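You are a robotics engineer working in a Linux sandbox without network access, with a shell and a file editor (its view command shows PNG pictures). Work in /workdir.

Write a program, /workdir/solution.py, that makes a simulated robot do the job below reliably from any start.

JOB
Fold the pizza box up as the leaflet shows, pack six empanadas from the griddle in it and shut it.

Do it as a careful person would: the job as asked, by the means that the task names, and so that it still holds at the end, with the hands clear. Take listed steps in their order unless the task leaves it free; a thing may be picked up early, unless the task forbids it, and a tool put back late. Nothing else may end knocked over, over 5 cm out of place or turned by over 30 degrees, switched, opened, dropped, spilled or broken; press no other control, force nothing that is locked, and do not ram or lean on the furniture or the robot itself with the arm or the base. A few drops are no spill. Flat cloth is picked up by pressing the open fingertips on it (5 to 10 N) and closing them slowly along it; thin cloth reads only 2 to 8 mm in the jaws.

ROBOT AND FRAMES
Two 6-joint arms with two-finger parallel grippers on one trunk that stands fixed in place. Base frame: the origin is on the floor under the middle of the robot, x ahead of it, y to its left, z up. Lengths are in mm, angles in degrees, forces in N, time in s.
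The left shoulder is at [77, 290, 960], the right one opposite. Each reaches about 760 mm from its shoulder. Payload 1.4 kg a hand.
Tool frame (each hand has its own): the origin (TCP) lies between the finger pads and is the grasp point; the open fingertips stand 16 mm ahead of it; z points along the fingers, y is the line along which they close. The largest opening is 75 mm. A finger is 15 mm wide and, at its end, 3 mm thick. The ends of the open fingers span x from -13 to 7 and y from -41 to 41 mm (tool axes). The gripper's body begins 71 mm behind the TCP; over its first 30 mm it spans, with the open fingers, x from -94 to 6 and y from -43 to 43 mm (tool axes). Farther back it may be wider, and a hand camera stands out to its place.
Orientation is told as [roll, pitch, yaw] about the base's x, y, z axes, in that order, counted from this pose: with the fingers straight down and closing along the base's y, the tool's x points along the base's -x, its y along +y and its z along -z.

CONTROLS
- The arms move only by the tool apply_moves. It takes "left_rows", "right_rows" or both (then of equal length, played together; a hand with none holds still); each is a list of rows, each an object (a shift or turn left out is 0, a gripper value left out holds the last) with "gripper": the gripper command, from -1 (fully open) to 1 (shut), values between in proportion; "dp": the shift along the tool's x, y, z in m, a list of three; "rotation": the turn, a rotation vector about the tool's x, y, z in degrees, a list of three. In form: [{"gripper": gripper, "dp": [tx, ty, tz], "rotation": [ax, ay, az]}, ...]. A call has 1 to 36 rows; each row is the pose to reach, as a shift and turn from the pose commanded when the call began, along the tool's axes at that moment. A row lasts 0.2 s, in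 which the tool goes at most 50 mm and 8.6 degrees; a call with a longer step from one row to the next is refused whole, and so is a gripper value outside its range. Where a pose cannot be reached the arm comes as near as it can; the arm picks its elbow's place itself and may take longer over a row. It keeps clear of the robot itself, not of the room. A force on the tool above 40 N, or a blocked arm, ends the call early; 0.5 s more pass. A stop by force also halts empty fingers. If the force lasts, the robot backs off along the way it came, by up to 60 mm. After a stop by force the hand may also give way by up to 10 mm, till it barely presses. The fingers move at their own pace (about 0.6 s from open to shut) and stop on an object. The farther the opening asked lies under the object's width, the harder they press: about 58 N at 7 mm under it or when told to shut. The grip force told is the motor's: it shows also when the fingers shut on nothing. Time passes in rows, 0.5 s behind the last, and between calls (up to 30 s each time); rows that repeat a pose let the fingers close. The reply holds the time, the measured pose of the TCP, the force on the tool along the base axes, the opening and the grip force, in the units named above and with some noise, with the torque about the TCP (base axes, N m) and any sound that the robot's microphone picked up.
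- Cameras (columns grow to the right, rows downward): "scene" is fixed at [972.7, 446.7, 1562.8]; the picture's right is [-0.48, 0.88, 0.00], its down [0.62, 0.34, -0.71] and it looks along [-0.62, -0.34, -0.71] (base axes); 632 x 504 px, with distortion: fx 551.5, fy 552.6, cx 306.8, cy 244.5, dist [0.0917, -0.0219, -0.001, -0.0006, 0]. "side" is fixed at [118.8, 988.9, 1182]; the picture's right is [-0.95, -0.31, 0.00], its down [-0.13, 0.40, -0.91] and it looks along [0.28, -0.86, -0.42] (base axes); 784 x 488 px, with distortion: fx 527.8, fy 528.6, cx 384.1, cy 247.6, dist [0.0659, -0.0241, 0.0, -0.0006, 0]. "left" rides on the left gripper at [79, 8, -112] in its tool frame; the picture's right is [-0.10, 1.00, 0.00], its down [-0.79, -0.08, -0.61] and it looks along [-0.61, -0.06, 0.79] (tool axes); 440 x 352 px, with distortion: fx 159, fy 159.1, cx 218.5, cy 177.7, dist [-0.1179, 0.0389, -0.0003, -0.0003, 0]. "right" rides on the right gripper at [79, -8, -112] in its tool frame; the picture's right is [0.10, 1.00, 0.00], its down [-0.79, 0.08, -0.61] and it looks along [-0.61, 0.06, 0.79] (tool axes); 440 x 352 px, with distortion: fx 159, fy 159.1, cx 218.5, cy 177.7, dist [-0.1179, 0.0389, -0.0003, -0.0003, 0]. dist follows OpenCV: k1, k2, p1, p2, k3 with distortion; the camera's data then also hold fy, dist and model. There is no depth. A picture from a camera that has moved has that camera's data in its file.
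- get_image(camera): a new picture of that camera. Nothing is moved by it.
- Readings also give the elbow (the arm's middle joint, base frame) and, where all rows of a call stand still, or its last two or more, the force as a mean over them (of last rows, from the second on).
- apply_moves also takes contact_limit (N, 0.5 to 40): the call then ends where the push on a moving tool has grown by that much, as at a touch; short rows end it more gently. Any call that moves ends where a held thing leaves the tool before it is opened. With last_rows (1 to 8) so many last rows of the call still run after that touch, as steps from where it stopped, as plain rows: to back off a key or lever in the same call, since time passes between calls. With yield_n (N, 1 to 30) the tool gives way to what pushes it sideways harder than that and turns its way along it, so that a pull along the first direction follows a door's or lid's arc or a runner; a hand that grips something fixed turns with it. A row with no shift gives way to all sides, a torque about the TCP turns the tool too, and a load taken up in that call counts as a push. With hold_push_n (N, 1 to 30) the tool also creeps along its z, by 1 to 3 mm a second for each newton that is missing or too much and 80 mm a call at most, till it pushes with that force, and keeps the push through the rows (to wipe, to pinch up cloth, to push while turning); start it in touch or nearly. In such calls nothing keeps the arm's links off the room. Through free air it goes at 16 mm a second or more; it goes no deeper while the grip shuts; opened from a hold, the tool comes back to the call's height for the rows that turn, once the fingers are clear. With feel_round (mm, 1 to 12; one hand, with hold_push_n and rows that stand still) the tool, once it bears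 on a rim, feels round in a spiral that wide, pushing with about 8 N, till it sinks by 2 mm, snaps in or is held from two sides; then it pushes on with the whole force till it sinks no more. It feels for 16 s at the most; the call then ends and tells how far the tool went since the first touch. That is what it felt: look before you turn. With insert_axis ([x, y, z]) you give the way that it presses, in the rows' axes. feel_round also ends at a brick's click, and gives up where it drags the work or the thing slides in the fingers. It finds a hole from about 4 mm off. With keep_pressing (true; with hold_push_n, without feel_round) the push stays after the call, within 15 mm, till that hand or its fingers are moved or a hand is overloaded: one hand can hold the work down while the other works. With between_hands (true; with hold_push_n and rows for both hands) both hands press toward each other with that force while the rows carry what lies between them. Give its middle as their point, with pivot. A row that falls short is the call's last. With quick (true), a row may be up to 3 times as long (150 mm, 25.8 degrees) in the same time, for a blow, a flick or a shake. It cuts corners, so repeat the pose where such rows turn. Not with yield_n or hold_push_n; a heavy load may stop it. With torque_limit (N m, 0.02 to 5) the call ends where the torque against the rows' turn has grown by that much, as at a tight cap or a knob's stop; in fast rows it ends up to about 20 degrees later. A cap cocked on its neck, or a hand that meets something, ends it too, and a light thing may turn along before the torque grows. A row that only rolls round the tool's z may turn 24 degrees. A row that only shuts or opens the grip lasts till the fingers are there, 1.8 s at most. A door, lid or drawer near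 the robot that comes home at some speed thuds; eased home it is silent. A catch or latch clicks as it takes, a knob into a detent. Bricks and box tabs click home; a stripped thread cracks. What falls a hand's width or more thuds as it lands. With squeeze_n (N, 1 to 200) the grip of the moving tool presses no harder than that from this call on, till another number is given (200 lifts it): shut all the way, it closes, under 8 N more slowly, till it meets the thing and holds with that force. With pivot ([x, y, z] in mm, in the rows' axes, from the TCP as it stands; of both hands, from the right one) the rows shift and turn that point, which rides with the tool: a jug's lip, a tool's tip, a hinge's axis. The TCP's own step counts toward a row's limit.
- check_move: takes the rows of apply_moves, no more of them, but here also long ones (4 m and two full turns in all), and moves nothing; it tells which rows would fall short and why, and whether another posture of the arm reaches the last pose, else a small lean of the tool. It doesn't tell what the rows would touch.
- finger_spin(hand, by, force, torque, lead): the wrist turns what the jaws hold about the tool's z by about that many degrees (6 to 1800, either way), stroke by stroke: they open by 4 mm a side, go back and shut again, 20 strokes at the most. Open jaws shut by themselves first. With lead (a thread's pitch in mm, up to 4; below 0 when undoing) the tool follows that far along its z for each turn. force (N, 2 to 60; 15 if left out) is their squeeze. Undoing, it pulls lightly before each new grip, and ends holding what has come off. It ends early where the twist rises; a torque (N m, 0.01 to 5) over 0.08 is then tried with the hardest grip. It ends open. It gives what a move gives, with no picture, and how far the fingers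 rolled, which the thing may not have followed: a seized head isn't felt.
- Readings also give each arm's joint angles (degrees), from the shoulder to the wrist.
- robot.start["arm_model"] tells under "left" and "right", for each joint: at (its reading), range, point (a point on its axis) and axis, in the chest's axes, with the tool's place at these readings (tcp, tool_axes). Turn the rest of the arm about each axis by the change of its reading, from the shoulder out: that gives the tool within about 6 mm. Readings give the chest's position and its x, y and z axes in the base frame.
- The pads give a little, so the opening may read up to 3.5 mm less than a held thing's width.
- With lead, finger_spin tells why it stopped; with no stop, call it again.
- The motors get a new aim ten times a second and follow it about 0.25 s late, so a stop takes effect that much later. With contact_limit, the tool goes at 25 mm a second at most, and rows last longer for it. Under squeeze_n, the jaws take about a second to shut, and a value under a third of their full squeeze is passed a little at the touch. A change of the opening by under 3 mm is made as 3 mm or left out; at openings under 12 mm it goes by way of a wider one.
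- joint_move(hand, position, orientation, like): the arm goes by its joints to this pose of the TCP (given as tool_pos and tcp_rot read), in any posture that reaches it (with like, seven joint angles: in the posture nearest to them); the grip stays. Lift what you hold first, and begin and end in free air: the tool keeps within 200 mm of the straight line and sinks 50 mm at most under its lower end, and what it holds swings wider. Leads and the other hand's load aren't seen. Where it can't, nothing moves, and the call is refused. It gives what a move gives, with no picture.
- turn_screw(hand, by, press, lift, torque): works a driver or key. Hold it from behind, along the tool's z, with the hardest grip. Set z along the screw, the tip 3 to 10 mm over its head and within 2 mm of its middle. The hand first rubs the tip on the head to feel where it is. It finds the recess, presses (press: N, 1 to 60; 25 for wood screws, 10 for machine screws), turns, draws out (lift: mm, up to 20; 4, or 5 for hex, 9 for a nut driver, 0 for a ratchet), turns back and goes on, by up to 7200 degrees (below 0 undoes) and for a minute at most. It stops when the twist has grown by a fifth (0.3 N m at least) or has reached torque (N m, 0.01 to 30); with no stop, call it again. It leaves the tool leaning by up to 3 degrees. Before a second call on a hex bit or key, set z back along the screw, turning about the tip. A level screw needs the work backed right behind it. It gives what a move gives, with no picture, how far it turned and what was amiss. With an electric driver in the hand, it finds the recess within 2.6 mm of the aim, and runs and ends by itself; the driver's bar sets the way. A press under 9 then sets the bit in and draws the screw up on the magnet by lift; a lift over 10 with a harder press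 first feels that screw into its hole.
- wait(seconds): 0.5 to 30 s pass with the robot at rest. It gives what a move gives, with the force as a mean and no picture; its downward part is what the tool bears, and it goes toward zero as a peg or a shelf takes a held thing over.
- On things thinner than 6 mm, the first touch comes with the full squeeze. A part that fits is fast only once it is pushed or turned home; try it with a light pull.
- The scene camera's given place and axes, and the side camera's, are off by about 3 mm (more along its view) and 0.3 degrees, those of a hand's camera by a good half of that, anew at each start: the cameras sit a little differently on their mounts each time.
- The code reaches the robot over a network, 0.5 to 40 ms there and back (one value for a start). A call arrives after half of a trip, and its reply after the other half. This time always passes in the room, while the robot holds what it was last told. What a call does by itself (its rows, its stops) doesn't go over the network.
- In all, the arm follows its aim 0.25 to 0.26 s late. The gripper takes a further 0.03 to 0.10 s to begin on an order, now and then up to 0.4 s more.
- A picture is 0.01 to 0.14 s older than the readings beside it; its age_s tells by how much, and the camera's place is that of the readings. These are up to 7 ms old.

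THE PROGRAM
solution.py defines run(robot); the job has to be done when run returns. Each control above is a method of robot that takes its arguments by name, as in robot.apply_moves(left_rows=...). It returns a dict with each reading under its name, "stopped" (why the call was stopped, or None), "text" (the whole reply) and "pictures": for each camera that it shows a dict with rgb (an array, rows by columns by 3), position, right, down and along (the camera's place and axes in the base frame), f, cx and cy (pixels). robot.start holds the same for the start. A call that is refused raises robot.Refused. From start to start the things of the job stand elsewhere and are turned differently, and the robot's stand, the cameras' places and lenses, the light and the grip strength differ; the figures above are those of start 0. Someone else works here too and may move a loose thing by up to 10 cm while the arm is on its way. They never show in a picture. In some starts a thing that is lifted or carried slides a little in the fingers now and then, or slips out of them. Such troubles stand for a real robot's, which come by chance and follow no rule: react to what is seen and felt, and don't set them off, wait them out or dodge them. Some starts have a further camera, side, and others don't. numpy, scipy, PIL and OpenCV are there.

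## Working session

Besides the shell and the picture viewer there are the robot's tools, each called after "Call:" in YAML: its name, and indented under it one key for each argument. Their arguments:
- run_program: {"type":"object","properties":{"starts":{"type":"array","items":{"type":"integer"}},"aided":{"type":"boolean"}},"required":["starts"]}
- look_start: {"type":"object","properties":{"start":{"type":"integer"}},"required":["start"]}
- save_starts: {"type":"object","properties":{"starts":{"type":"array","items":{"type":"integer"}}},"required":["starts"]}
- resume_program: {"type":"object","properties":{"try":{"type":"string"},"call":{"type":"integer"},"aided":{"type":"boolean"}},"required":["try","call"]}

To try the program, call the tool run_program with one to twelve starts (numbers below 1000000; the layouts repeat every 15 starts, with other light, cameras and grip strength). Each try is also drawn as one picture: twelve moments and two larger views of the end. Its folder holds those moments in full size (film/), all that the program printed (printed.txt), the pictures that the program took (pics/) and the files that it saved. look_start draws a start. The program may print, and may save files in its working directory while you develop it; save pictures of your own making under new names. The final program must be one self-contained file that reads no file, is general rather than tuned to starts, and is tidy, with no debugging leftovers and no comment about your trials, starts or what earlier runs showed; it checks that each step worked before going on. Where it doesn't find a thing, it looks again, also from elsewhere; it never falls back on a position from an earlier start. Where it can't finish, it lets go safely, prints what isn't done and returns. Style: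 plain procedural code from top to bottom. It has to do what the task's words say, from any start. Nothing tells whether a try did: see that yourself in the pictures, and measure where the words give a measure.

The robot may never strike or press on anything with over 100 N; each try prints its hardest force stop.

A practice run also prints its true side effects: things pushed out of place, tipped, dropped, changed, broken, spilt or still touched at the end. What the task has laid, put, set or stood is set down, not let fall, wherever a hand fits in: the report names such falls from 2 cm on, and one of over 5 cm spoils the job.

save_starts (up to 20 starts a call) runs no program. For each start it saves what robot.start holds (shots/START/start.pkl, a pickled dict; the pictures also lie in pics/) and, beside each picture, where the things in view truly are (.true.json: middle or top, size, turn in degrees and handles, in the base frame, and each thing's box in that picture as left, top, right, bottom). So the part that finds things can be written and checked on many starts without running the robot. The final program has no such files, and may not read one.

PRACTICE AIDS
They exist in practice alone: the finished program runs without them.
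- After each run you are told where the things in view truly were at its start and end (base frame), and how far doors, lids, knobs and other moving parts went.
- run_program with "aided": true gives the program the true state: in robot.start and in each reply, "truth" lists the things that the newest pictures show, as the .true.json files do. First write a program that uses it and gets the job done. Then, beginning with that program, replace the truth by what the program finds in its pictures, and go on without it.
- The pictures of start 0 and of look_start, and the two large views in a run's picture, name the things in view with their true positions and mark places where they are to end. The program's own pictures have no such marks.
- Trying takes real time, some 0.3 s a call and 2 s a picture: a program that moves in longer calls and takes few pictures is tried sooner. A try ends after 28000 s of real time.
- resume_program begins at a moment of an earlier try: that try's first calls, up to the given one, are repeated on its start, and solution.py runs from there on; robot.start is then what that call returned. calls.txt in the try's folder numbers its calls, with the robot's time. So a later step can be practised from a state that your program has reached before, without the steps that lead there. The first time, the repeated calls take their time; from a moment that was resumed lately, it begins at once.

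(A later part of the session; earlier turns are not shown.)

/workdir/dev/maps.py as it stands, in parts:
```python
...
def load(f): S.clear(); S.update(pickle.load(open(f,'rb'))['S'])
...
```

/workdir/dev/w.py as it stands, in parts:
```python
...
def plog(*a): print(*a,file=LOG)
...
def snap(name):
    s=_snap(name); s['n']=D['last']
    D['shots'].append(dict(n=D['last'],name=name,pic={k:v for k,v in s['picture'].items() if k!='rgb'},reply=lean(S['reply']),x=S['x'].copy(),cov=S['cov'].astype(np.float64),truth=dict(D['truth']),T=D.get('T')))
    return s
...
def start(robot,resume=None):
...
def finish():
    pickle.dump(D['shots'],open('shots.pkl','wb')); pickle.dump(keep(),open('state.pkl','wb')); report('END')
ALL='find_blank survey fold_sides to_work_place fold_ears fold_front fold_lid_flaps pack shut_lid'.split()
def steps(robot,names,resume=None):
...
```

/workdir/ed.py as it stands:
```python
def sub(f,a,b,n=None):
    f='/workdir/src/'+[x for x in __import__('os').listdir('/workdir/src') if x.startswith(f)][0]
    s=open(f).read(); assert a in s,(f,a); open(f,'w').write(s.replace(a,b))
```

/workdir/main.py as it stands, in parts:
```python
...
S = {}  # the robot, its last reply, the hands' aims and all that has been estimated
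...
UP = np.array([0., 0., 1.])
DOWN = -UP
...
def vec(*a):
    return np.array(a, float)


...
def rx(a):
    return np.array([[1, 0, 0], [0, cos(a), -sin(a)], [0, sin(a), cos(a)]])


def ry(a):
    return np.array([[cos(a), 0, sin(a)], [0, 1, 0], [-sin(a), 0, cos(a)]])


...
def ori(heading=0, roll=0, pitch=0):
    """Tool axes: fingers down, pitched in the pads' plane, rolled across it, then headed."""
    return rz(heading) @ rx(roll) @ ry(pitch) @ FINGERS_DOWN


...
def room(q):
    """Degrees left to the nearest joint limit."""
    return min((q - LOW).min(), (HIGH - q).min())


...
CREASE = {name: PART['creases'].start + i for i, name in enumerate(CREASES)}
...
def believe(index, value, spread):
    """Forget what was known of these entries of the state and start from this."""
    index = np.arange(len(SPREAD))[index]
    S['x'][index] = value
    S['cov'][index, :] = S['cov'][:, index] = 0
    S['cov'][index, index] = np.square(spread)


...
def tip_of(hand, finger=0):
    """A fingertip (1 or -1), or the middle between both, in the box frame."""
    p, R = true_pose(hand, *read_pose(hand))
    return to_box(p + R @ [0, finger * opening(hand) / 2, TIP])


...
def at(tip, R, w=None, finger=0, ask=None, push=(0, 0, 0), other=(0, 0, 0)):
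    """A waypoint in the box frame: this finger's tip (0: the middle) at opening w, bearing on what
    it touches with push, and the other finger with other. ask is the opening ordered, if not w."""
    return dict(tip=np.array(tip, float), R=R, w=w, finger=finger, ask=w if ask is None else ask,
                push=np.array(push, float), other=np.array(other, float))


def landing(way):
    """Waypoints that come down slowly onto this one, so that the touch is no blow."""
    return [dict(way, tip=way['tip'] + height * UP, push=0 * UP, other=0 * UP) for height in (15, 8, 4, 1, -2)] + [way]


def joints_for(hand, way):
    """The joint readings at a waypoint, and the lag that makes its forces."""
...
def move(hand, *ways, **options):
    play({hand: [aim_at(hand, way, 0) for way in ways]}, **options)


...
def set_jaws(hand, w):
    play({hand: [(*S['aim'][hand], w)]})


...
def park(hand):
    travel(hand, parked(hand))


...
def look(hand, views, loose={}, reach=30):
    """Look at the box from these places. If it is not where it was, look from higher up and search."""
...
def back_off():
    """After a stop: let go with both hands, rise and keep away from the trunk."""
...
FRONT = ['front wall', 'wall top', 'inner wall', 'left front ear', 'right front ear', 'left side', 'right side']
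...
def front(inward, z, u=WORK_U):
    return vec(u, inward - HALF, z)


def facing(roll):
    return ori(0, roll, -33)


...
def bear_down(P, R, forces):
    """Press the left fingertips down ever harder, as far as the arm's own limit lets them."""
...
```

```bash
cd /workdir && grep -n "MOST_LAG" main.py | head -3; sed -n 1,118p src/f_front.py; cat > /tmp/t.py <<'E'
import sys,pickle; sys.path[:0]=['/workdir']
from main import *
np.set_printoptions(precision=1,suppress=True)
S.update(pickle.load(open('runs/129_start75/mark_fold_front.pkl','rb'))['S'])
A = rx(-8) @ ry(5) @ ori(70)
print(joints_for('left',at((84,-92,52),A,0,push=33*DOWN)))
print(joints_for('right',at((-35,-95,52),facing(0),0,push=25*DOWN)))
E
python3 /tmp/t.py
```

```text
79:MOST_LAG = 11  # a joint that lags much more counts as blocked
575:    lag *= min(1, MOST_LAG / max(abs(lag).max(), 1e-6))
647:    S['lag'] = np.clip(S['lag'] + gain * behind, -MOST_LAG, MOST_LAG)


# ---------------------------------------------------------------- the ears

FINGERS = np.array([[x, y * np.interp(s, [0, 16, 71], [3, 7, 22]) * (1 if x > 0 else .6), -s]
                    for s in np.linspace(0, 66, 23) for y in (-1, 1)
                    for x in (6, np.interp(s, [0, 16, 44, 66], [-6, -20, -50, -94]))])


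def hold(hand, u, v, lean, heading, force, w=0):
    """Press the card onto the table at this spot. Returns the way that lets go again."""
    R = leaning(hand, (u, v, 3), lean, heading)
    P = vec(u, v, 3 + 6 * abs(R[2, 0]) + (w / 2 + 1) * abs(R[2, 1]))
    travel(hand, at((u, v, 95), R, w), squeeze_n=200)
    move(hand, *landing(at(P - 2 * UP, R, w)), *[at(P - 2 * UP, R, w, push=share * force * DOWN) for share in (.25, .6, 1)])
    return [at(P, R, w), at((u, v, 95), R, w)]


def sweep_ear(hand, side, end, R, top):
    """Push an ear round with the shut fingers, from outside the box to far inside."""
    wall, fold = (angle(SIDE_NAME[side] + part) for part in (' side', EAR_NAME[end]))
    up, inward, along = vec(side * cos(wall), 0, sin(wall)), vec(-side * sin(wall), 0, cos(wall)), vec(0, end, 0)

    def behind(t, gap, force=0):
        ear, outer = cos(t) * along + sin(t) * inward, sin(t) * along - cos(t) * inward
        away, P = unit(outer * [1, 1, 0]), 22 * up + np.interp(t, [40, 110], [46, 38]) * ear
        for s in range(-25, 70):
            high, far, out = np.array([up, ear, outer]) @ (P + s * away + FINGERS @ R.T).T
            if not ((high > 0) & (high < 51) & (far > 0) & (far < 61) & (out < 1.5)).any():
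                break
        return at(vec(side * HALF, end * 98.2, 1.5) + P + (s + gap) * away, R, 0, push=-force * outer)

    start, last = behind(fold, 12), behind(65, 8)
    travel(hand, at(start['tip'] + 70 * UP, R, 0), squeeze_n=200)
    move(hand, start)
    move(hand, *[behind(t, np.interp(t, [50, 100], [-7, 0]), 2) for t in np.linspace(fold, top, 18)])
    dwell(3)
    move(hand, *[behind(t, 2) for t in (120, 100, 80)], last, at(last['tip'] + 70 * UP, R, 0))


def fold_ear(hand, side, end, R, top, enough, holding):
    """Fold one ear in while the other hand holds the box down."""
    name, holder, release = SIDE_NAME[side] + EAR_NAME[end], HANDS[hand == 'left'], None
    views = [view_of((side * 88, end * 112, 45), R, 0)]
    for attempt in range(8):
        look(hand, views, likely_folds(name, 120), 14)
        if angle(name) >= enough - 2 * attempt:
            if release:
                move(holder, *release, step=20)
            return
        S['worked'].add(name)
        try:
            release = release or hold(holder, *holding)
            sweep_ear(hand, side, end, R, min(175, top + 6 * attempt))
        except Trouble:
            back_off()
            release = None
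    raise Trouble('the %s does not stay in' % name)


SIDE_NAME, EAR_NAME = {1: 'right', -1: 'left'}, {1: ' back ear', -1: ' front ear'}


def work_place(end):
    """A pose at which both hands can work on the box's back end (1) or front end (-1)."""
    zone = [(135, v) for v in range(-160, 161, 40)] + ([(-135, 165)] if end > 0 else [(u, -235) for u in (-30, 0, 30)])
    return best_place(vec(394, 207, 6), vec(10, 12, 3), zone)


def to_work_place():
    bring_to(work_place(1), (7, 10, 2.5))
    travel('left', at((0, 260, 150), ori(), 0))
    calibrate('right', views_from_front())


def fold_ears():
    travel('right', at((-20, -220, 110), ori(30, 0, -10), 0))
    fold_ear('left', 1, 1, leaning('left', (100, 135, 30), 14, 0), 168, 89, (0, -140, 28, 45, 20))
    fold_ear('left', -1, 1, ori(75), 158, 89, (0, -140, 28, 45, 20))
    if abs(work_place(-1) - work_place(1))[1] > 25:
        park('right')
        bring_to(work_place(-1), (7, 10, 2.5))
        travel('left', at((0, 100, 130), ori(), 0))
        travel('right', at((-20, -220, 110), ori(30, 0, -10), 0))
    travel('right', at((-60, -210, 100), leaning('right', (-60, -185, 3), 25, 90), 0))
    fold_ear('left', 1, -1, leaning('left', (100, -135, 30), 24, -70), 148, 84, (-66, -188, 25, 90, 14))
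    travel('left', at((10, 80, 130), ori(), 75))
    fold_ear('right', -1, -1, leaning('right', (-100, -130, 30), 10, -30), 148, 84, (10, 55, 12, 0, 20, 75))


# ---------------------------------------------------------------- the front wall

FRONT = ['front wall', 'wall top', 'inner wall', 'left front ear', 'right front ear', 'left side', 'right side']
WORK_U = -30  # where along the front wall the right hand works


def front(inward, z, u=WORK_U):
    return vec(u, inward - HALF, z)


def facing(roll):
    return ori(0, roll, -33)


def toward(fold):
    """The direction in which a front panel at this fold is pushed on."""
    return vec(0, sin(fold), cos(fold))


def on_inner_wall(wall, over, r):
    """A point on the inner wall's outer face, with the front wall at wall and the rest bent by over."""
    top, inner = wall + min(over, 90), wall + over
    return front(-51.2 * cos(wall) - 6.6 * cos(top) - r * cos(inner) - 3.5 * sin(inner),
                 1.5 + 51.2 * sin(wall) + 6.6 * sin(top) + r * sin(inner) - 3.5 * cos(inner))


def nudge_left_side():
    """Push the left side in, so that it stands as upright as its crease lets it."""
(array([13. , 47.2, 80.6, 53.3, 79.1, 86.7]), array([ 0. ,  9.9,  5.3, -1.4, 14.6,  0. ]))
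(array([ 62.6,  47. ,  79.7,  31.5, 118.6,  53. ]), array([ 0. ,  8.8,  5.4,  9.8, -7.5, -0.2]))
```

```bash
cd /workdir && cat > solution.py <<'E'
import sys; sys.path.insert(0,'/workdir/dev')
from w import *
def test():
    for u,tilt in ((56,-6),(-30,-6)):
        A=rx(tilt)@ori(80)
        look('left',[at(front(7,100,u),A,0)],reach=14)
        move('left',*landing(at(front(7,56,u),A,0,push=3*DOWN)))
        P=tip_of('left'); plog('P',P,joints_for('left',at(P,A,0,push=33*DOWN)))
        for F in (15,24,28,32,35):
            try: move('left',*[at(P,A,0,push=f*DOWN) for f in (F-3,F,F,F,F,F,F,F,F)])
            except Trouble as e: plog('!!',e); break
            plog(F,tip_of('left'),S['reply']['left_wrist_force'],D['truth']['WT'],D['truth']['IW'])
        back_off(); snap('left'); plog('after',D['truth']['WT'],D['truth']['IW'])
def run(robot):
    start(robot,'129'); test(); finish()
E
grep "MARK fold_front" runs/129*/log.txt
```

```text
runs/129_start11/log.txt:MARK fold_front 277
runs/129_start4/log.txt:MARK fold_front 292
runs/129_start64/log.txt:MARK fold_front 286
runs/129_start75/log.txt:MARK fold_front 332
runs/129_start77/log.txt:MARK fold_front 265
runs/129_start8/log.txt:MARK fold_front 267
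runs/129_start80/log.txt:MARK fold_front 289
runs/129_start84/log.txt:MARK fold_front 265
```

Call:
resume_program:
  try: "129_start75"
  call: 332
  aided: true

```text
start 75: the program ran to its end; ended at 627 s after 26 calls; force stops 1, the hardest at 40 N; side effects: none; picture: runs/131_start75/film.png
truly, at the start (base frame, mm): pizza box middle [303.0, 180.0, 741.0], turned -2.0 degrees; empanada middle [557.0, -196.0, 757.0], turned -5.0 degrees; pizza box inside top [303.0, 182.0, 743.0], turned -2.0 degrees; empanada middle [454.0, -190.0, 757.0], turned 3.0 degrees; empanada middle [352.0, -185.0, 757.0], turned -8.0 degrees; empanada middle [356.0, -107.0, 757.0], turned 1.0 degrees; empanada middle [459.0, -112.0, 757.0], turned -6.0 degrees; empanada middle [562.0, -118.0, 757.0], turned 2.0 degrees; pizza box front wall middle [299.0, 53.0, 741.0], turned to -0.0 degrees (shut 90.0, open 0.0); pizza box wall top middle [298.0, 24.0, 741.0], turned to -0.0 degrees (shut 90.0, open 0.0); griddle middle [457.0, -153.0, 745.0], turned -93.0 degrees; pizza box right side middle [430.0, 176.0, 741.0], turned to 0.0 degrees (shut 90.0, open 0.0); pizza box inner wall middle [297.0, -5.0, 741.0], turned to 0.0 degrees (shut 90.0, open 0.0); pizza box right front ear middle [426.0, 49.0, 741.0], turned to -0.0 degrees (shut 90.0, open 0.0); pizza box left side middle [176.0, 184.0, 741.0], turned to 0.0 degrees (shut 90.0, open 0.0); pizza box left front ear middle [172.0, 56.0, 741.0], turned to -0.0 degrees (shut 90.0, open 0.0)
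truly, at the end (base frame, mm): pizza box middle [383.0, 215.0, 742.0], turned 2.0 degrees; empanada middle [557.0, -196.0, 757.0], turned -5.0 degrees; pizza box inside top [383.0, 217.0, 743.0], turned 2.0 degrees; empanada middle [454.0, -190.0, 757.0], turned 3.0 degrees; empanada middle [352.0, -185.0, 757.0], turned -8.0 degrees; empanada middle [356.0, -107.0, 757.0], turned 1.0 degrees; empanada middle [459.0, -112.0, 757.0], turned -6.0 degrees; empanada middle [562.0, -118.0, 757.0], turned 2.0 degrees; pizza box wall top middle [386.0, 117.0, 793.0], turned to 87.2 degrees (shut 90.0, open 0.0); pizza box inner wall middle [386.0, 121.0, 768.0], turned to 92.0 degrees (shut 90.0, open 0.0); pizza box left front ear middle [314.0, 115.0, 767.0], turned to 89.6 degrees (shut 90.0, open 0.0); pizza box front wall middle [387.0, 114.0, 767.0], turned to 89.4 degrees (shut 90.0, open 0.0); pizza box right front ear middle [459.0, 119.0, 767.0], turned to 89.6 degrees (shut 90.0, open 0.0); pizza box left side middle [281.0, 212.0, 767.0], turned to 89.2 degrees (shut 90.0, open 0.0); sponge middle [210.0, -540.0, 836.0], turned 0.0 degrees; pizza box right side middle [485.0, 219.0, 767.0], turned to 89.2 degrees (shut 90.0, open 0.0)
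truly, parts that move: pizza box front wall turns from 90 (shut) to 0 (open) degrees: -0 at the start, -0 to 90.6 on the way, 89.4 at the end; pizza box wall top turns from 90 (shut) to 0 (open) degrees: -0 at the start, -0 to 88.1 on the way, 87.2 at the end; pizza box right side turns from 90 (shut) to 0 (open) degrees: 0 at the start, 0 to 136 on the way, 89.2 at the end; pizza box inner wall turns from 90 (shut) to 0 (open) degrees: 0 at the start, 0 to 122.9 on the way, 92 at the end; pizza box right front ear turns from 90 (shut) to 0 (open) degrees: -0 at the start, -2.2 to 152.9 on the way, 89.6 at the end; pizza box left side turns from 90 (shut) to 0 (open) degrees: 0 at the start, 0 to 134.3 on the way, 89.2 at the end; pizza box left front ear turns from 90 (shut) to 0 (open) degrees: -0 at the start, -0.1 to 152.9 on the way, 89.6 at the end; pizza box back wall turns from 90 (shut) to 0 (open) degrees: -0 at the start, -3 to 0.5 on the way, -0 at the end
```

```bash
cd /workdir && grep -v '^\.' runs/131_start75/log.txt | cut -c1-200
```

```text
RESUME (np.float64(0.16429775662378926), '/workdir/runs/129_start75', 'fold_front', '332')
335 test:7 l[57,-94,57] F[-3,1,-4] w0/43 
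P [ 57.4 -93.9  56.8] (array([16.3, 37.1, 96.3, 43.3, 82.5, 97.8]), array([ 0. ,  9.4,  5.6,  3.7, 12.5, -0.3]))
336 test:10 l[56,-92,54] F[2,0,-14] w0/43 
15 [ 56.3 -91.7  54.5] [0.0, 0.3, 14.0] 81 98
337 test:10 l[55,-89,52] F[2,-1,-22] w0/43 
24 [ 54.5 -89.2  51.8] [-0.4, 1.0, 22.6] 81 98
338 test:10 l[53,-89,50] F[1,0,-26] w0/44 WT=82 RFE=91 LFE=91
28 [ 53.  -88.9  50.1] [-1.4, 0.1, 25.0] 82 98
339 test:10 l[53,-88,49] F[0,0,-27] w0/43 WT=84 IW=95
32 [ 52.7 -88.4  49.2] [0.6, -0.3, 26.3] 84 95
340 test:10 l[53,-88,49] F[0,0,-27] w0/43 WT=85 IW=94
35 [ 52.7 -88.4  49.1] [1.3, -0.3, 25.4] 85 94
341 back_off/take_aim:610 RFE=90 LFE=90
342 test/back_off:865 l[49,-89,89] F[8,-2,2] w0/43 
343 back_off/take_aim:610 
344 test/back_off:865 r[-135,-698,231][-133,-623,230] F[0,0,0] w75/0 
after 85 94
348 test:7 l[-30,-94,57] F[1,0,-4] w0/43 
P [-29.6 -94.   56.6] (array([ 21.3,  22.2, 120.5,  33.5,  82.7, 102.7]), array([ 0. ,  7.6,  5.2,  4.8, 12.3, -0.3]))
349 test:10 l[-31,-91,54] F[0,0,-14] w0/44 
15 [-30.8 -91.5  54.5] [-2.6, -0.7, 13.9] 85 94
350 test:10 l[-34,-89,52] F[2,-1,-22] w0/43 
24 [-33.5 -88.8  52. ] [0.7, -0.8, 21.0] 85 94
351 test:10 l[-34,-88,51] F[-1,0,-26] w0/43 
28 [-33.8 -87.9  50.7] [-0.4, -0.6, 24.1] 85 94
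352 test:10 l[-34,-88,50] F[-1,0,-26] w0/43 WT=87 IW=93
32 [-34.4 -87.8  49.7] [2.1, -1.2, 24.5] 87 93
353 test:10 l[-34,-88,50] F[-1,0,-26] w0/43 WT=88 IW=92
35 [-34.4 -87.7  49.6] [2.0, -1.1, 25.2] 88 92
354 back_off/take_aim:610 FW=89 WT=87
355 test/back_off:865 l[-36,-88,89] F[0,0,1] w0/44 
356 back_off/take_aim:610 
357 test/back_off:865 r[-133,-699,231][-130,-624,230] F[0,0,0] w75/0 
after 87 92
>> END t627/700 box 381,214,2 err [-2. -1. -0.]  
```

```bash
cd /workdir && cat > /tmp/t.py <<'E'
import sys,pickle; sys.path[:0]=['/workdir']
from main import *
np.set_printoptions(precision=1,suppress=True)
for r in ('129_start75','129_start4'):
  S.update(pickle.load(open('runs/%s/mark_fold_front.pkl'%r,'rb'))['S']); print(S['x'][:4])
  for hand,name,A in (('left','-8,-100',rx(-8)@ori(-100)),('left','-8,-80',rx(-8)@ori(-80)),('left','-5,60',rx(-5)@ori(60)),('left','-5,ry-8,60',rx(-5)@ry(-8)@ori(60)),('left','-5,ry8,60',rx(-5)@ry(8)@ori(60)),('right','-8,-60',rx(-8)@ori(-60)),('right','-8,100',rx(-8)@ori(100)),('right','-8,-60 ry-12',rx(-8)@ry(-12)@ori(-60))):
    q,l=joints_for(hand,at((0,-94,52),A,0,push=33*DOWN)); print(hand,name,q,l,'room %.0f'%room(q+l), '%.0f'%room(joints_for(hand,at((0,-94,100),A,0))[0]))
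E
python3 /tmp/t.py; grep -n "^def ori" -A4 main.py
```

```text
[376.9 212.5 737.9   4.7]
left -8,-100 [ 31.9  30.3 106.3  37.1  81.6 -63.6] [ 0.   8.4  5.2  1.6 -2.4  0.3] room 49 41
left -8,-80 [ 30.5  32.6 102.5  38.7  81.5 -44.9] [ 0.   8.4  5.  -0.7 -0.8 -0.2] room 50 40
left -5,60 [ 19.8  30.  109.2  37.4  83.7  84.2] [ 0.   8.2  5.1  1.9 11.9 -0.6] room 34 34
left -5,ry-8,60 [ 21.6  24.3 118.2  26.6  87.4  86.3] [ 0.   8.3  5.7  8.5  9.6 -1.6] room 33 32
left -5,ry8,60 [18.3 36.5 99.5 48.1 80.5 81.8] [ 0.   8.2  4.5 -4.7 13.7  0.4] room 36 31
right -8,-60 [ 51.   79.7  13.8  90.   96.7 106. ] [ 0.  11.9  5.8 -0.9  3.9  0.2] room -5 -11
right -8,100 [ 58.7  81.5  13.8  88.8  95.9 -46.3] [ 0.  10.9  4.7 -9.3 -9.4  0.2] room -7 -11
right -8,-60 ry-12 [ 54.1  62.7  46.9  66.  105.5 107.9] [ 0.  12.2  6.7  6.2 -1.5 -1.3] room 11 10
[363.3 166.8 742.   15.6]
left -8,-100 [ 38.   35.7  96.8  38.9  85.9 -43.9] [ 0.   9.   5.4  1.3 -3.2  0.4] room 48 40
left -8,-80 [ 36.3  37.5  93.7  40.3  85.7 -25.6] [ 0.   9.   5.2 -0.3 -1.  -0. ] room 48 39
left -5,60 [ 27.6  31.2 106.5  36.8  87.1 105.5] [ 0.   9.   5.8  6.7  9.8 -0.7] room 13 13
left -5,ry-8,60 [ 30.5  26.6 113.9  28.2  93.  108.4] [ 0.   9.1  6.3 12.   6.  -1.7] room 11 10
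left -5,ry8,60 [ 25.1  36.8  98.5  45.7  81.7 102.2] [ 0.   8.9  5.2  0.8 13.   0.4] room 15 16
right -8,-60 [45.3 68.  37.4 79.6 94.9 92.3] [ 0.  11.3  5.5 -3.9  5.2  0.7] room 12 -6
right -8,100 [ 54.5  81.   13.8  91.1  94.  -58.6] [ 0.  10.9  4.7 -9.2 -9.6 -0.4] room -7 -11
right -8,-60 ry-12 [ 47.6  52.4  67.2  55.2 101.1  93. ] [ 0.  11.3  6.4  4.9  1.4 -0.8] room 26 24
66:def ori(heading=0, roll=0, pitch=0):
67-    """Tool axes: fingers down, pitched in the pads' plane, rolled across it, then headed."""
68-    return rz(heading) @ rx(roll) @ ry(pitch) @ FINGERS_DOWN
69-
70-
```

```bash
cd /workdir && cat > /tmp/e.py <<'E'
from ed import sub
sub('f_','''            sunk = vec(*P[:2], max(47, tip_of('left')[2]))
''','')
sub('f_','''                set_jaws('right', 26)
                bear_down(sunk, A, np.r_[6, 12, 18, np.linspace(24, 33, 10), [33] * 12])
                move('left', at(P, A, 0), at(P + 30 * UP, A, 0), at((70, 20, 130), A, 0), step=25)
''','''                set_jaws('right', 26)
                move('left', at(P + 30 * UP, A, 0), at((70, 20, 130), A, 0), step=25)
''')
sub('f_','''    believe([CREASE[name] for name in FRONT], 90, 1)
    park('right')
''','''    believe([CREASE[name] for name in FRONT], 90, 1)


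def level_wall_top():
    """The tabs click before the front wall's top lies level, so press it the rest of the way."""
    R = rx(-8) @ ori(-80)
    over = at(front(7, 100, 0), R, 0)
    park('right')
    look('left', [over], reach=14)
    move('left', *landing(at(front(7, 56, 0), R, 0, push=3 * DOWN)))
    P = tip_of('left')
    bear_down(P, R, np.r_[8, 16, 22, np.linspace(26, 32, 7), [32] * 18])
    move('left', at(P, R, 0), over, step=15)
''')
sub('z_','''(fold_front, 'locking the front wall'),
             (fold_lid_flaps, "folding up the lid's flaps"), (pack, 'packing the empanadas'), (shut_lid, 'shutting the lid')]''','''(fold_front, 'locking the front wall'),
             (level_wall_top, 'pressing its top level'), (fold_lid_flaps, "folding up the lid's flaps"),
             (pack, 'packing the empanadas'), (shut_lid, 'shutting the lid')]''')
E
PYTHONPATH=/workdir python3 /tmp/e.py && ./build && sed -i 's/fold_front fold_lid_flaps pack/fold_front level_wall_top fold_lid_flaps pack/' dev/w.py && ./dry 129_start75 fold_ears fold_front level_wall_top fold_lid_flaps 2>&1 | cut -c1-200; cat > solution.py <<'E'
import sys; sys.path.insert(0,'/workdir/dev')
from w import *
def run(robot): steps(robot,['fold_front','level_wall_top'],resume="129")
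E
```

```text
fold_front calls 45, 83 s, pictures 3 box [377. 217.   5.]
level_wall_top calls 50, 100 s, pictures 4 box [377. 217.   5.]
fold_lid_flaps calls 149, 329 s, pictures 38 box [384.  75.   4.]
fold_front:1373/crease_front:1259/nudge_left_side:1241 gap 21 [array([-98.,  56.,  51.]), array([ -17., -119.,   25.])]
fold_front:1373/crease_front:1264 gap 28 [array([ 99.,  33., 116.]), array([ -17., -119.,   25.])]
fold_front:1373/crease_front:1267 gap 28 [array([ 99.,  33., 116.]), array([ -17., -119.,   25.])]
```

Call:
resume_program:
  try: "129_start75"
  call: 332
  aided: true

```text
start 75: the program ran to its end; ended at 601 s after 6 calls; force stops 0; side effects: none; picture: runs/132_start75/film.png
truly, at the start (base frame, mm): pizza box middle [303.0, 180.0, 741.0], turned -2.0 degrees; empanada middle [557.0, -196.0, 757.0], turned -5.0 degrees; pizza box inside top [303.0, 182.0, 743.0], turned -2.0 degrees; empanada middle [454.0, -190.0, 757.0], turned 3.0 degrees; empanada middle [352.0, -185.0, 757.0], turned -8.0 degrees; empanada middle [356.0, -107.0, 757.0], turned 1.0 degrees; empanada middle [459.0, -112.0, 757.0], turned -6.0 degrees; empanada middle [562.0, -118.0, 757.0], turned 2.0 degrees; pizza box front wall middle [299.0, 53.0, 741.0], turned to -0.0 degrees (shut 90.0, open 0.0); pizza box wall top middle [298.0, 24.0, 741.0], turned to -0.0 degrees (shut 90.0, open 0.0); griddle middle [457.0, -153.0, 745.0], turned -93.0 degrees; pizza box right side middle [430.0, 176.0, 741.0], turned to 0.0 degrees (shut 90.0, open 0.0); pizza box inner wall middle [297.0, -5.0, 741.0], turned to 0.0 degrees (shut 90.0, open 0.0); pizza box right front ear middle [426.0, 49.0, 741.0], turned to -0.0 degrees (shut 90.0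, open 0.0); pizza box left side middle [176.0, 184.0, 741.0], turned to 0.0 degrees (shut 90.0, open 0.0); pizza box left front ear middle [172.0, 56.0, 741.0], turned to -0.0 degrees (shut 90.0, open 0.0)
truly, at the end (base frame, mm): pizza box middle [383.0, 215.0, 742.0], turned 2.0 degrees; empanada middle [557.0, -196.0, 757.0], turned -5.0 degrees; pizza box inside top [383.0, 217.0, 743.0], turned 2.0 degrees; empanada middle [454.0, -190.0, 757.0], turned 3.0 degrees; empanada middle [352.0, -185.0, 757.0], turned -8.0 degrees; empanada middle [356.0, -107.0, 757.0], turned 1.0 degrees; empanada middle [459.0, -112.0, 757.0], turned -6.0 degrees; empanada middle [562.0, -118.0, 757.0], turned 2.0 degrees; pizza box wall top middle [387.0, 117.0, 793.0], turned to 88.6 degrees (shut 90.0, open 0.0); pizza box inner wall middle [386.0, 121.0, 768.0], turned to 90.6 degrees (shut 90.0, open 0.0); pizza box front wall middle [387.0, 114.0, 767.0], turned to 89.4 degrees (shut 90.0, open 0.0); pizza box right side middle [485.0, 219.0, 767.0], turned to 89.2 degrees (shut 90.0, open 0.0); pizza box left side middle [282.0, 212.0, 767.0], turned to 89.2 degrees (shut 90.0, open 0.0); sponge middle [210.0, -540.0, 836.0], turned 0.0 degrees; pizza box right back ear middle [454.0, 312.0, 767.0], turned to 98.2 degrees (shut 90.0, open 0.0); pizza box left back ear middle [307.0, 308.0, 767.0], turned to 96.6 degrees (shut 90.0, open 0.0)
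truly, parts that move: pizza box front wall turns from 90 (shut) to 0 (open) degrees: -0 at the start, -0 to 90.5 on the way, 89.4 at the end; pizza box wall top turns from 90 (shut) to 0 (open) degrees: -0 at the start, -0 to 89.6 on the way, 88.6 at the end; pizza box right side turns from 90 (shut) to 0 (open) degrees: 0 at the start, 0 to 89.2 on the way, 89.2 at the end; pizza box inner wall turns from 90 (shut) to 0 (open) degrees: 0 at the start, 0 to 98.4 on the way, 90.6 at the end; pizza box right front ear turns from 90 (shut) to 0 (open) degrees: -0 at the start, -0 to -0 on the way, -0 at the end; pizza box left side turns from 90 (shut) to 0 (open) degrees: 0 at the start, 0 to 89.2 on the way, 89.2 at the end; pizza box left front ear turns from 90 (shut) to 0 (open) degrees: -0 at the start, -0 to 90.2 on the way, 89.6 at the end; pizza box right back ear turns from 90 (shut) to 0 (open) degrees: 98.2 at the start, 98.2 to 98.2 on the way, 98.2 at the end
```

```bash
cd /workdir && grep -v '^\.' runs/132_start75/log.txt | cut -c1-200
```

```text
RESUME (np.float64(0.16429775662378926), '/workdir/runs/129_start75', 'fold_front', '332')
>> look t591/6 box 383,213,2 err [-0. -2. -0.] WT 90(81) IW 90(98) 
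336 persist/level_wall_top:1396 l[1,-93,57] F[2,-2,-3] w0/43 
337 level_wall_top/bear_down:1334 l[-3,-89,49] F[2,-1,-28] w0/44 WT=90 IW=91
338 persist/level_wall_top:1399 l[0,-92,97] F[-4,1,1] w0/43 FW=89 WT=89
MARK level_wall_top 338
>> END t601/17 box 383,213,2 err [-0. -2. -0.]  
```

```bash
cd /workdir; cat src/a_model.py
```

```text
"""Fold a flat pizza box, pack six empanadas from the griddle in it and shut it.

Lengths are in mm, angles in degrees, forces in N. The box frame has its origin on the table under
the middle of the box's base, u toward its right side, v toward its lid and z up.
"""
import re

import cv2
import numpy as np
from scipy.spatial.transform import Rotation

S = {}  # the robot, its last reply, the hands' aims and all that has been estimated


class Trouble(Exception):
    """A move or a step did not go as planned."""


# ---------------------------------------------------------------- geometry

UP = np.array([0., 0., 1.])
DOWN = -UP
FINGERS_DOWN = np.diag([-1., 1., -1.])


def sin(a):
    return np.sin(np.radians(a))


def cos(a):
    return np.cos(np.radians(a))


def atan(y, x):
    return np.degrees(np.arctan2(y, x))


def vec(*a):
    return np.array(a, float)


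def unit(a):
    return a / np.maximum(np.linalg.norm(a, axis=-1, keepdims=True), 1e-9)


def rx(a):
    return np.array([[1, 0, 0], [0, cos(a), -sin(a)], [0, sin(a), cos(a)]])


def ry(a):
    return np.array([[cos(a), 0, sin(a)], [0, 1, 0], [-sin(a), 0, cos(a)]])


def rz(a):
    return np.array([[cos(a), -sin(a), 0], [sin(a), cos(a), 0], [0, 0, 1]])


def turned(rotvec):
    return Rotation.from_rotvec(rotvec, degrees=True).as_matrix()


def turn_of(R):
    return Rotation.from_matrix(R).as_rotvec(degrees=True)


def ori(heading=0, roll=0, pitch=0):
    """Tool axes: fingers down, pitched in the pads' plane, rolled across it, then headed."""
    return rz(heading) @ rx(roll) @ ry(pitch) @ FINGERS_DOWN


# ---------------------------------------------------------------- the arms

HANDS = ('left', 'right')
SIGN = {'left': -1, 'right': 1}
SHOULDER = {'left': vec(60, 300, 960), 'right': vec(60, -300, 960)}
UPPER_ARM, FOREARM, WRIST_TO_TCP = 264, 252.2, vec(44, 0, 166.3)
LOW, HIGH = vec(-148, -88, 25, -88, 2, -118), vec(173, 118, 175, 88, 178, 118)
SPRING = np.radians(vec(80, 80, 80, 10, 10, 10))  # N m a degree
MOST_LAG = 11  # a joint that lags much more counts as blocked
TIP = 16       # from the TCP to the fingertips
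CAMERA = vec(79, 0, -112)


def links(hand, q):
    """The TCP, the tool's axes, and a point and the axis of each joint."""
    m = SIGN[hand]
    A = rz(m * q[0])
    shoulder = SHOULDER[hand] + 20 * A[:, 0]
    elbow = shoulder + UPPER_ARM * (A @ ry(q[1]))[:, 2]
    wrist = elbow + FOREARM * (A @ ry(q[1] + q[2] - 13.75))[:, 2]
    B = A @ ry(q[1] + q[2] + q[3])
    knuckle = wrist + 74 * B[:, 2]
    R = B @ rx(m * (q[4] - 90)) @ rz(m * q[5])
    points = np.array([SHOULDER[hand], shoulder, elbow, wrist, knuckle, knuckle])
    axes = np.array([m * UP, A[:, 1], A[:, 1], A[:, 1], m * B[:, 0], m * R[:, 2]])
    return knuckle + R @ WRIST_TO_TCP, R, points, axes


def forward(hand, q):
    return links(hand, q)[:2]


def inverse(hand, p, R):
    m = SIGN[hand]
    d = p - R @ WRIST_TO_TCP - SHOULDER[hand]
    azimuth = atan(d[1], d[0])
    L = rz(-azimuth) @ R
    side = -np.degrees(np.arcsin(np.clip(L[1, 2], -1, 1)))
    dip = atan(L[0, 2], L[2, 2]) % 360
    rest = (ry(dip) @ rx(side)).T @ L
    r, z = np.hypot(d[0], d[1]) - 20 - 74 * sin(dip), d[2] - 74 * cos(dip)
    bend = (r * r + z * z - UPPER_ARM ** 2 - FOREARM ** 2) / (2 * UPPER_ARM * FOREARM)
    bend = np.degrees(np.arccos(np.clip(bend, -1, 1)))
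    lift = atan(r, z) - atan(FOREARM * sin(bend), UPPER_ARM + FOREARM * cos(bend))
    return vec(m * azimuth, lift, bend + 13.75, dip - lift - bend - 13.75, 90 + m * side,
               m * atan(rest[1, 0], rest[0, 0]))


def room(q):
    """Degrees left to the nearest joint limit."""
    return min((q - LOW).min(), (HIGH - q).min())


def lag_for(hand, q, force, torque):
    """How far the soft joints must be driven past q to bear on something like this."""
    p, _, points, axes = links(hand, q)
    return (np.cross(axes, (p - points) / 1000) @ force + axes @ torque) / SPRING


# ---------------------------------------------------------------- the box

def rectangle(u0, u1, v0, v1):
    return [(u0, v0), (u1, v0), (u1, v1), (u0, v1)]


def mirrored(outline, su, sv=1):
    return [(su * u, sv * v) for u, v in outline]


HALF, WALL, LID_LENGTH, CARD = 101.5, 52.5, 192, 3
EAR = [(104.5, 98.2), (151.5, 98.2), (151.5, 138), (141.5, 158.5), (104.5, 158.5)]
WING = [(97.1, 157), (113.6, 166.6), (125, 178), (133, 190), (141, 207), (141, 324), (97.1, 342)]
SIDE = rectangle(HALF, 153.3, -98.2, 98.2)
PANELS = {  # parent, a point and the axis of the crease, outline in the flat blank
    'base': (None, (0, 0), (1, 0), rectangle(-HALF, HALF, -HALF, HALF)),
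    'left side': ('base', (-HALF, 0), (0, 1), mirrored(SIDE, -1)),
    'right side': ('base', (HALF, 0), (0, -1), SIDE),
    'left front ear': ('left side', (-128, -98.2), (-1, 0), mirrored(EAR, -1, -1)),
    'right front ear': ('right side', (128, -98.2), (-1, 0), mirrored(EAR, 1, -1)),
    'left back ear': ('left side', (-128, 98.2), (1, 0), mirrored(EAR, -1)),
    'right back ear': ('right side', (128, 98.2), (1, 0), EAR),
    'front wall': ('base', (0, -HALF), (-1, 0), rectangle(-102.7, 102.7, -152.7, -HALF)),
    'wall top': ('front wall', (0, -152.7), (-1, 0), rectangle(-99.5, 99.5, -159.3, -152.7)),
    'inner wall': ('wall top', (0, -159.3), (-1, 0),
                   [(-96.5, -209.5), (96.5, -209.5), (99, -159.3), (-99, -159.3)]),
    'back wall': ('base', (0, HALF), (1, 0), rectangle(-HALF, HALF, HALF, 154)),
    'lid': ('back wall', (0, 154), (1, 0), rectangle(-97.1, 97.1, 154, 346)),
    'left lid wing': ('lid', (-97.1, 250), (0, 1), mirrored(WING, -1)),
    'right lid wing': ('lid', (97.1, 250), (0, -1), WING),
    'lid flap': ('lid', (0, 346), (1, 0), [(-93, 346), (93, 346), (81, 390.3), (-81, 390.3)]),
}
NAMES = list(PANELS)
CREASES = NAMES[1:]


def carried_by(name):
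    """This panel and all that hang on it."""
    return [name] + [n for child in CREASES if PANELS[child][0] == name for n in carried_by(child)]


def crease_along(name, a, b):
    """The crease of this panel, or of a child of it, on which the line a-b lies."""
    for crease in CREASES:
        parent, point, axis, _ = PANELS[crease]
        normal = vec(-axis[1], axis[0])
        if name in (crease, parent) and max(abs((a - point) @ normal), abs((b - point) @ normal)) < .5:
            return crease
    return None


def slab_and_rim(name):
    """A panel's bounding planes, which of them are white, and points on the rims of its faces."""
    corners = np.array(PANELS[name][3], float)
    planes, white, rim = [[0, 0, 1, CARD / 2], [0, 0, -1, CARD / 2]], [True, True], []
    for a, b in zip(corners, np.roll(corners, -1, 0)):
        length, t = np.linalg.norm(b - a), unit(b - a)
        n = vec(t[1], -t[0]) * np.sign(vec(t[1], -t[0]) @ (a - corners.mean(0)))
        crease = crease_along(name, a, b)
        planes.append([*n, 0, n @ a])
        white.append(crease is not None)
        for s in np.linspace(4, length - 4, int(length / 6.5)) if length > 12 else ():
            p = a + s * t
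            if not (p[1] < -209 and 36 < abs(p[0]) < 76):  # the tabs stand out here
                rim += [[*p, z, *t, 0, NAMES.index(name), NAMES.index(crease or 'base')]
                        for z in (CARD / 2, -CARD / 2)]
    return np.array(planes), np.array(white), np.array(rim)


SLABS = {name: slab_and_rim(name) for name in NAMES}
RIM = np.vstack([SLABS[name][2] for name in NAMES])
```

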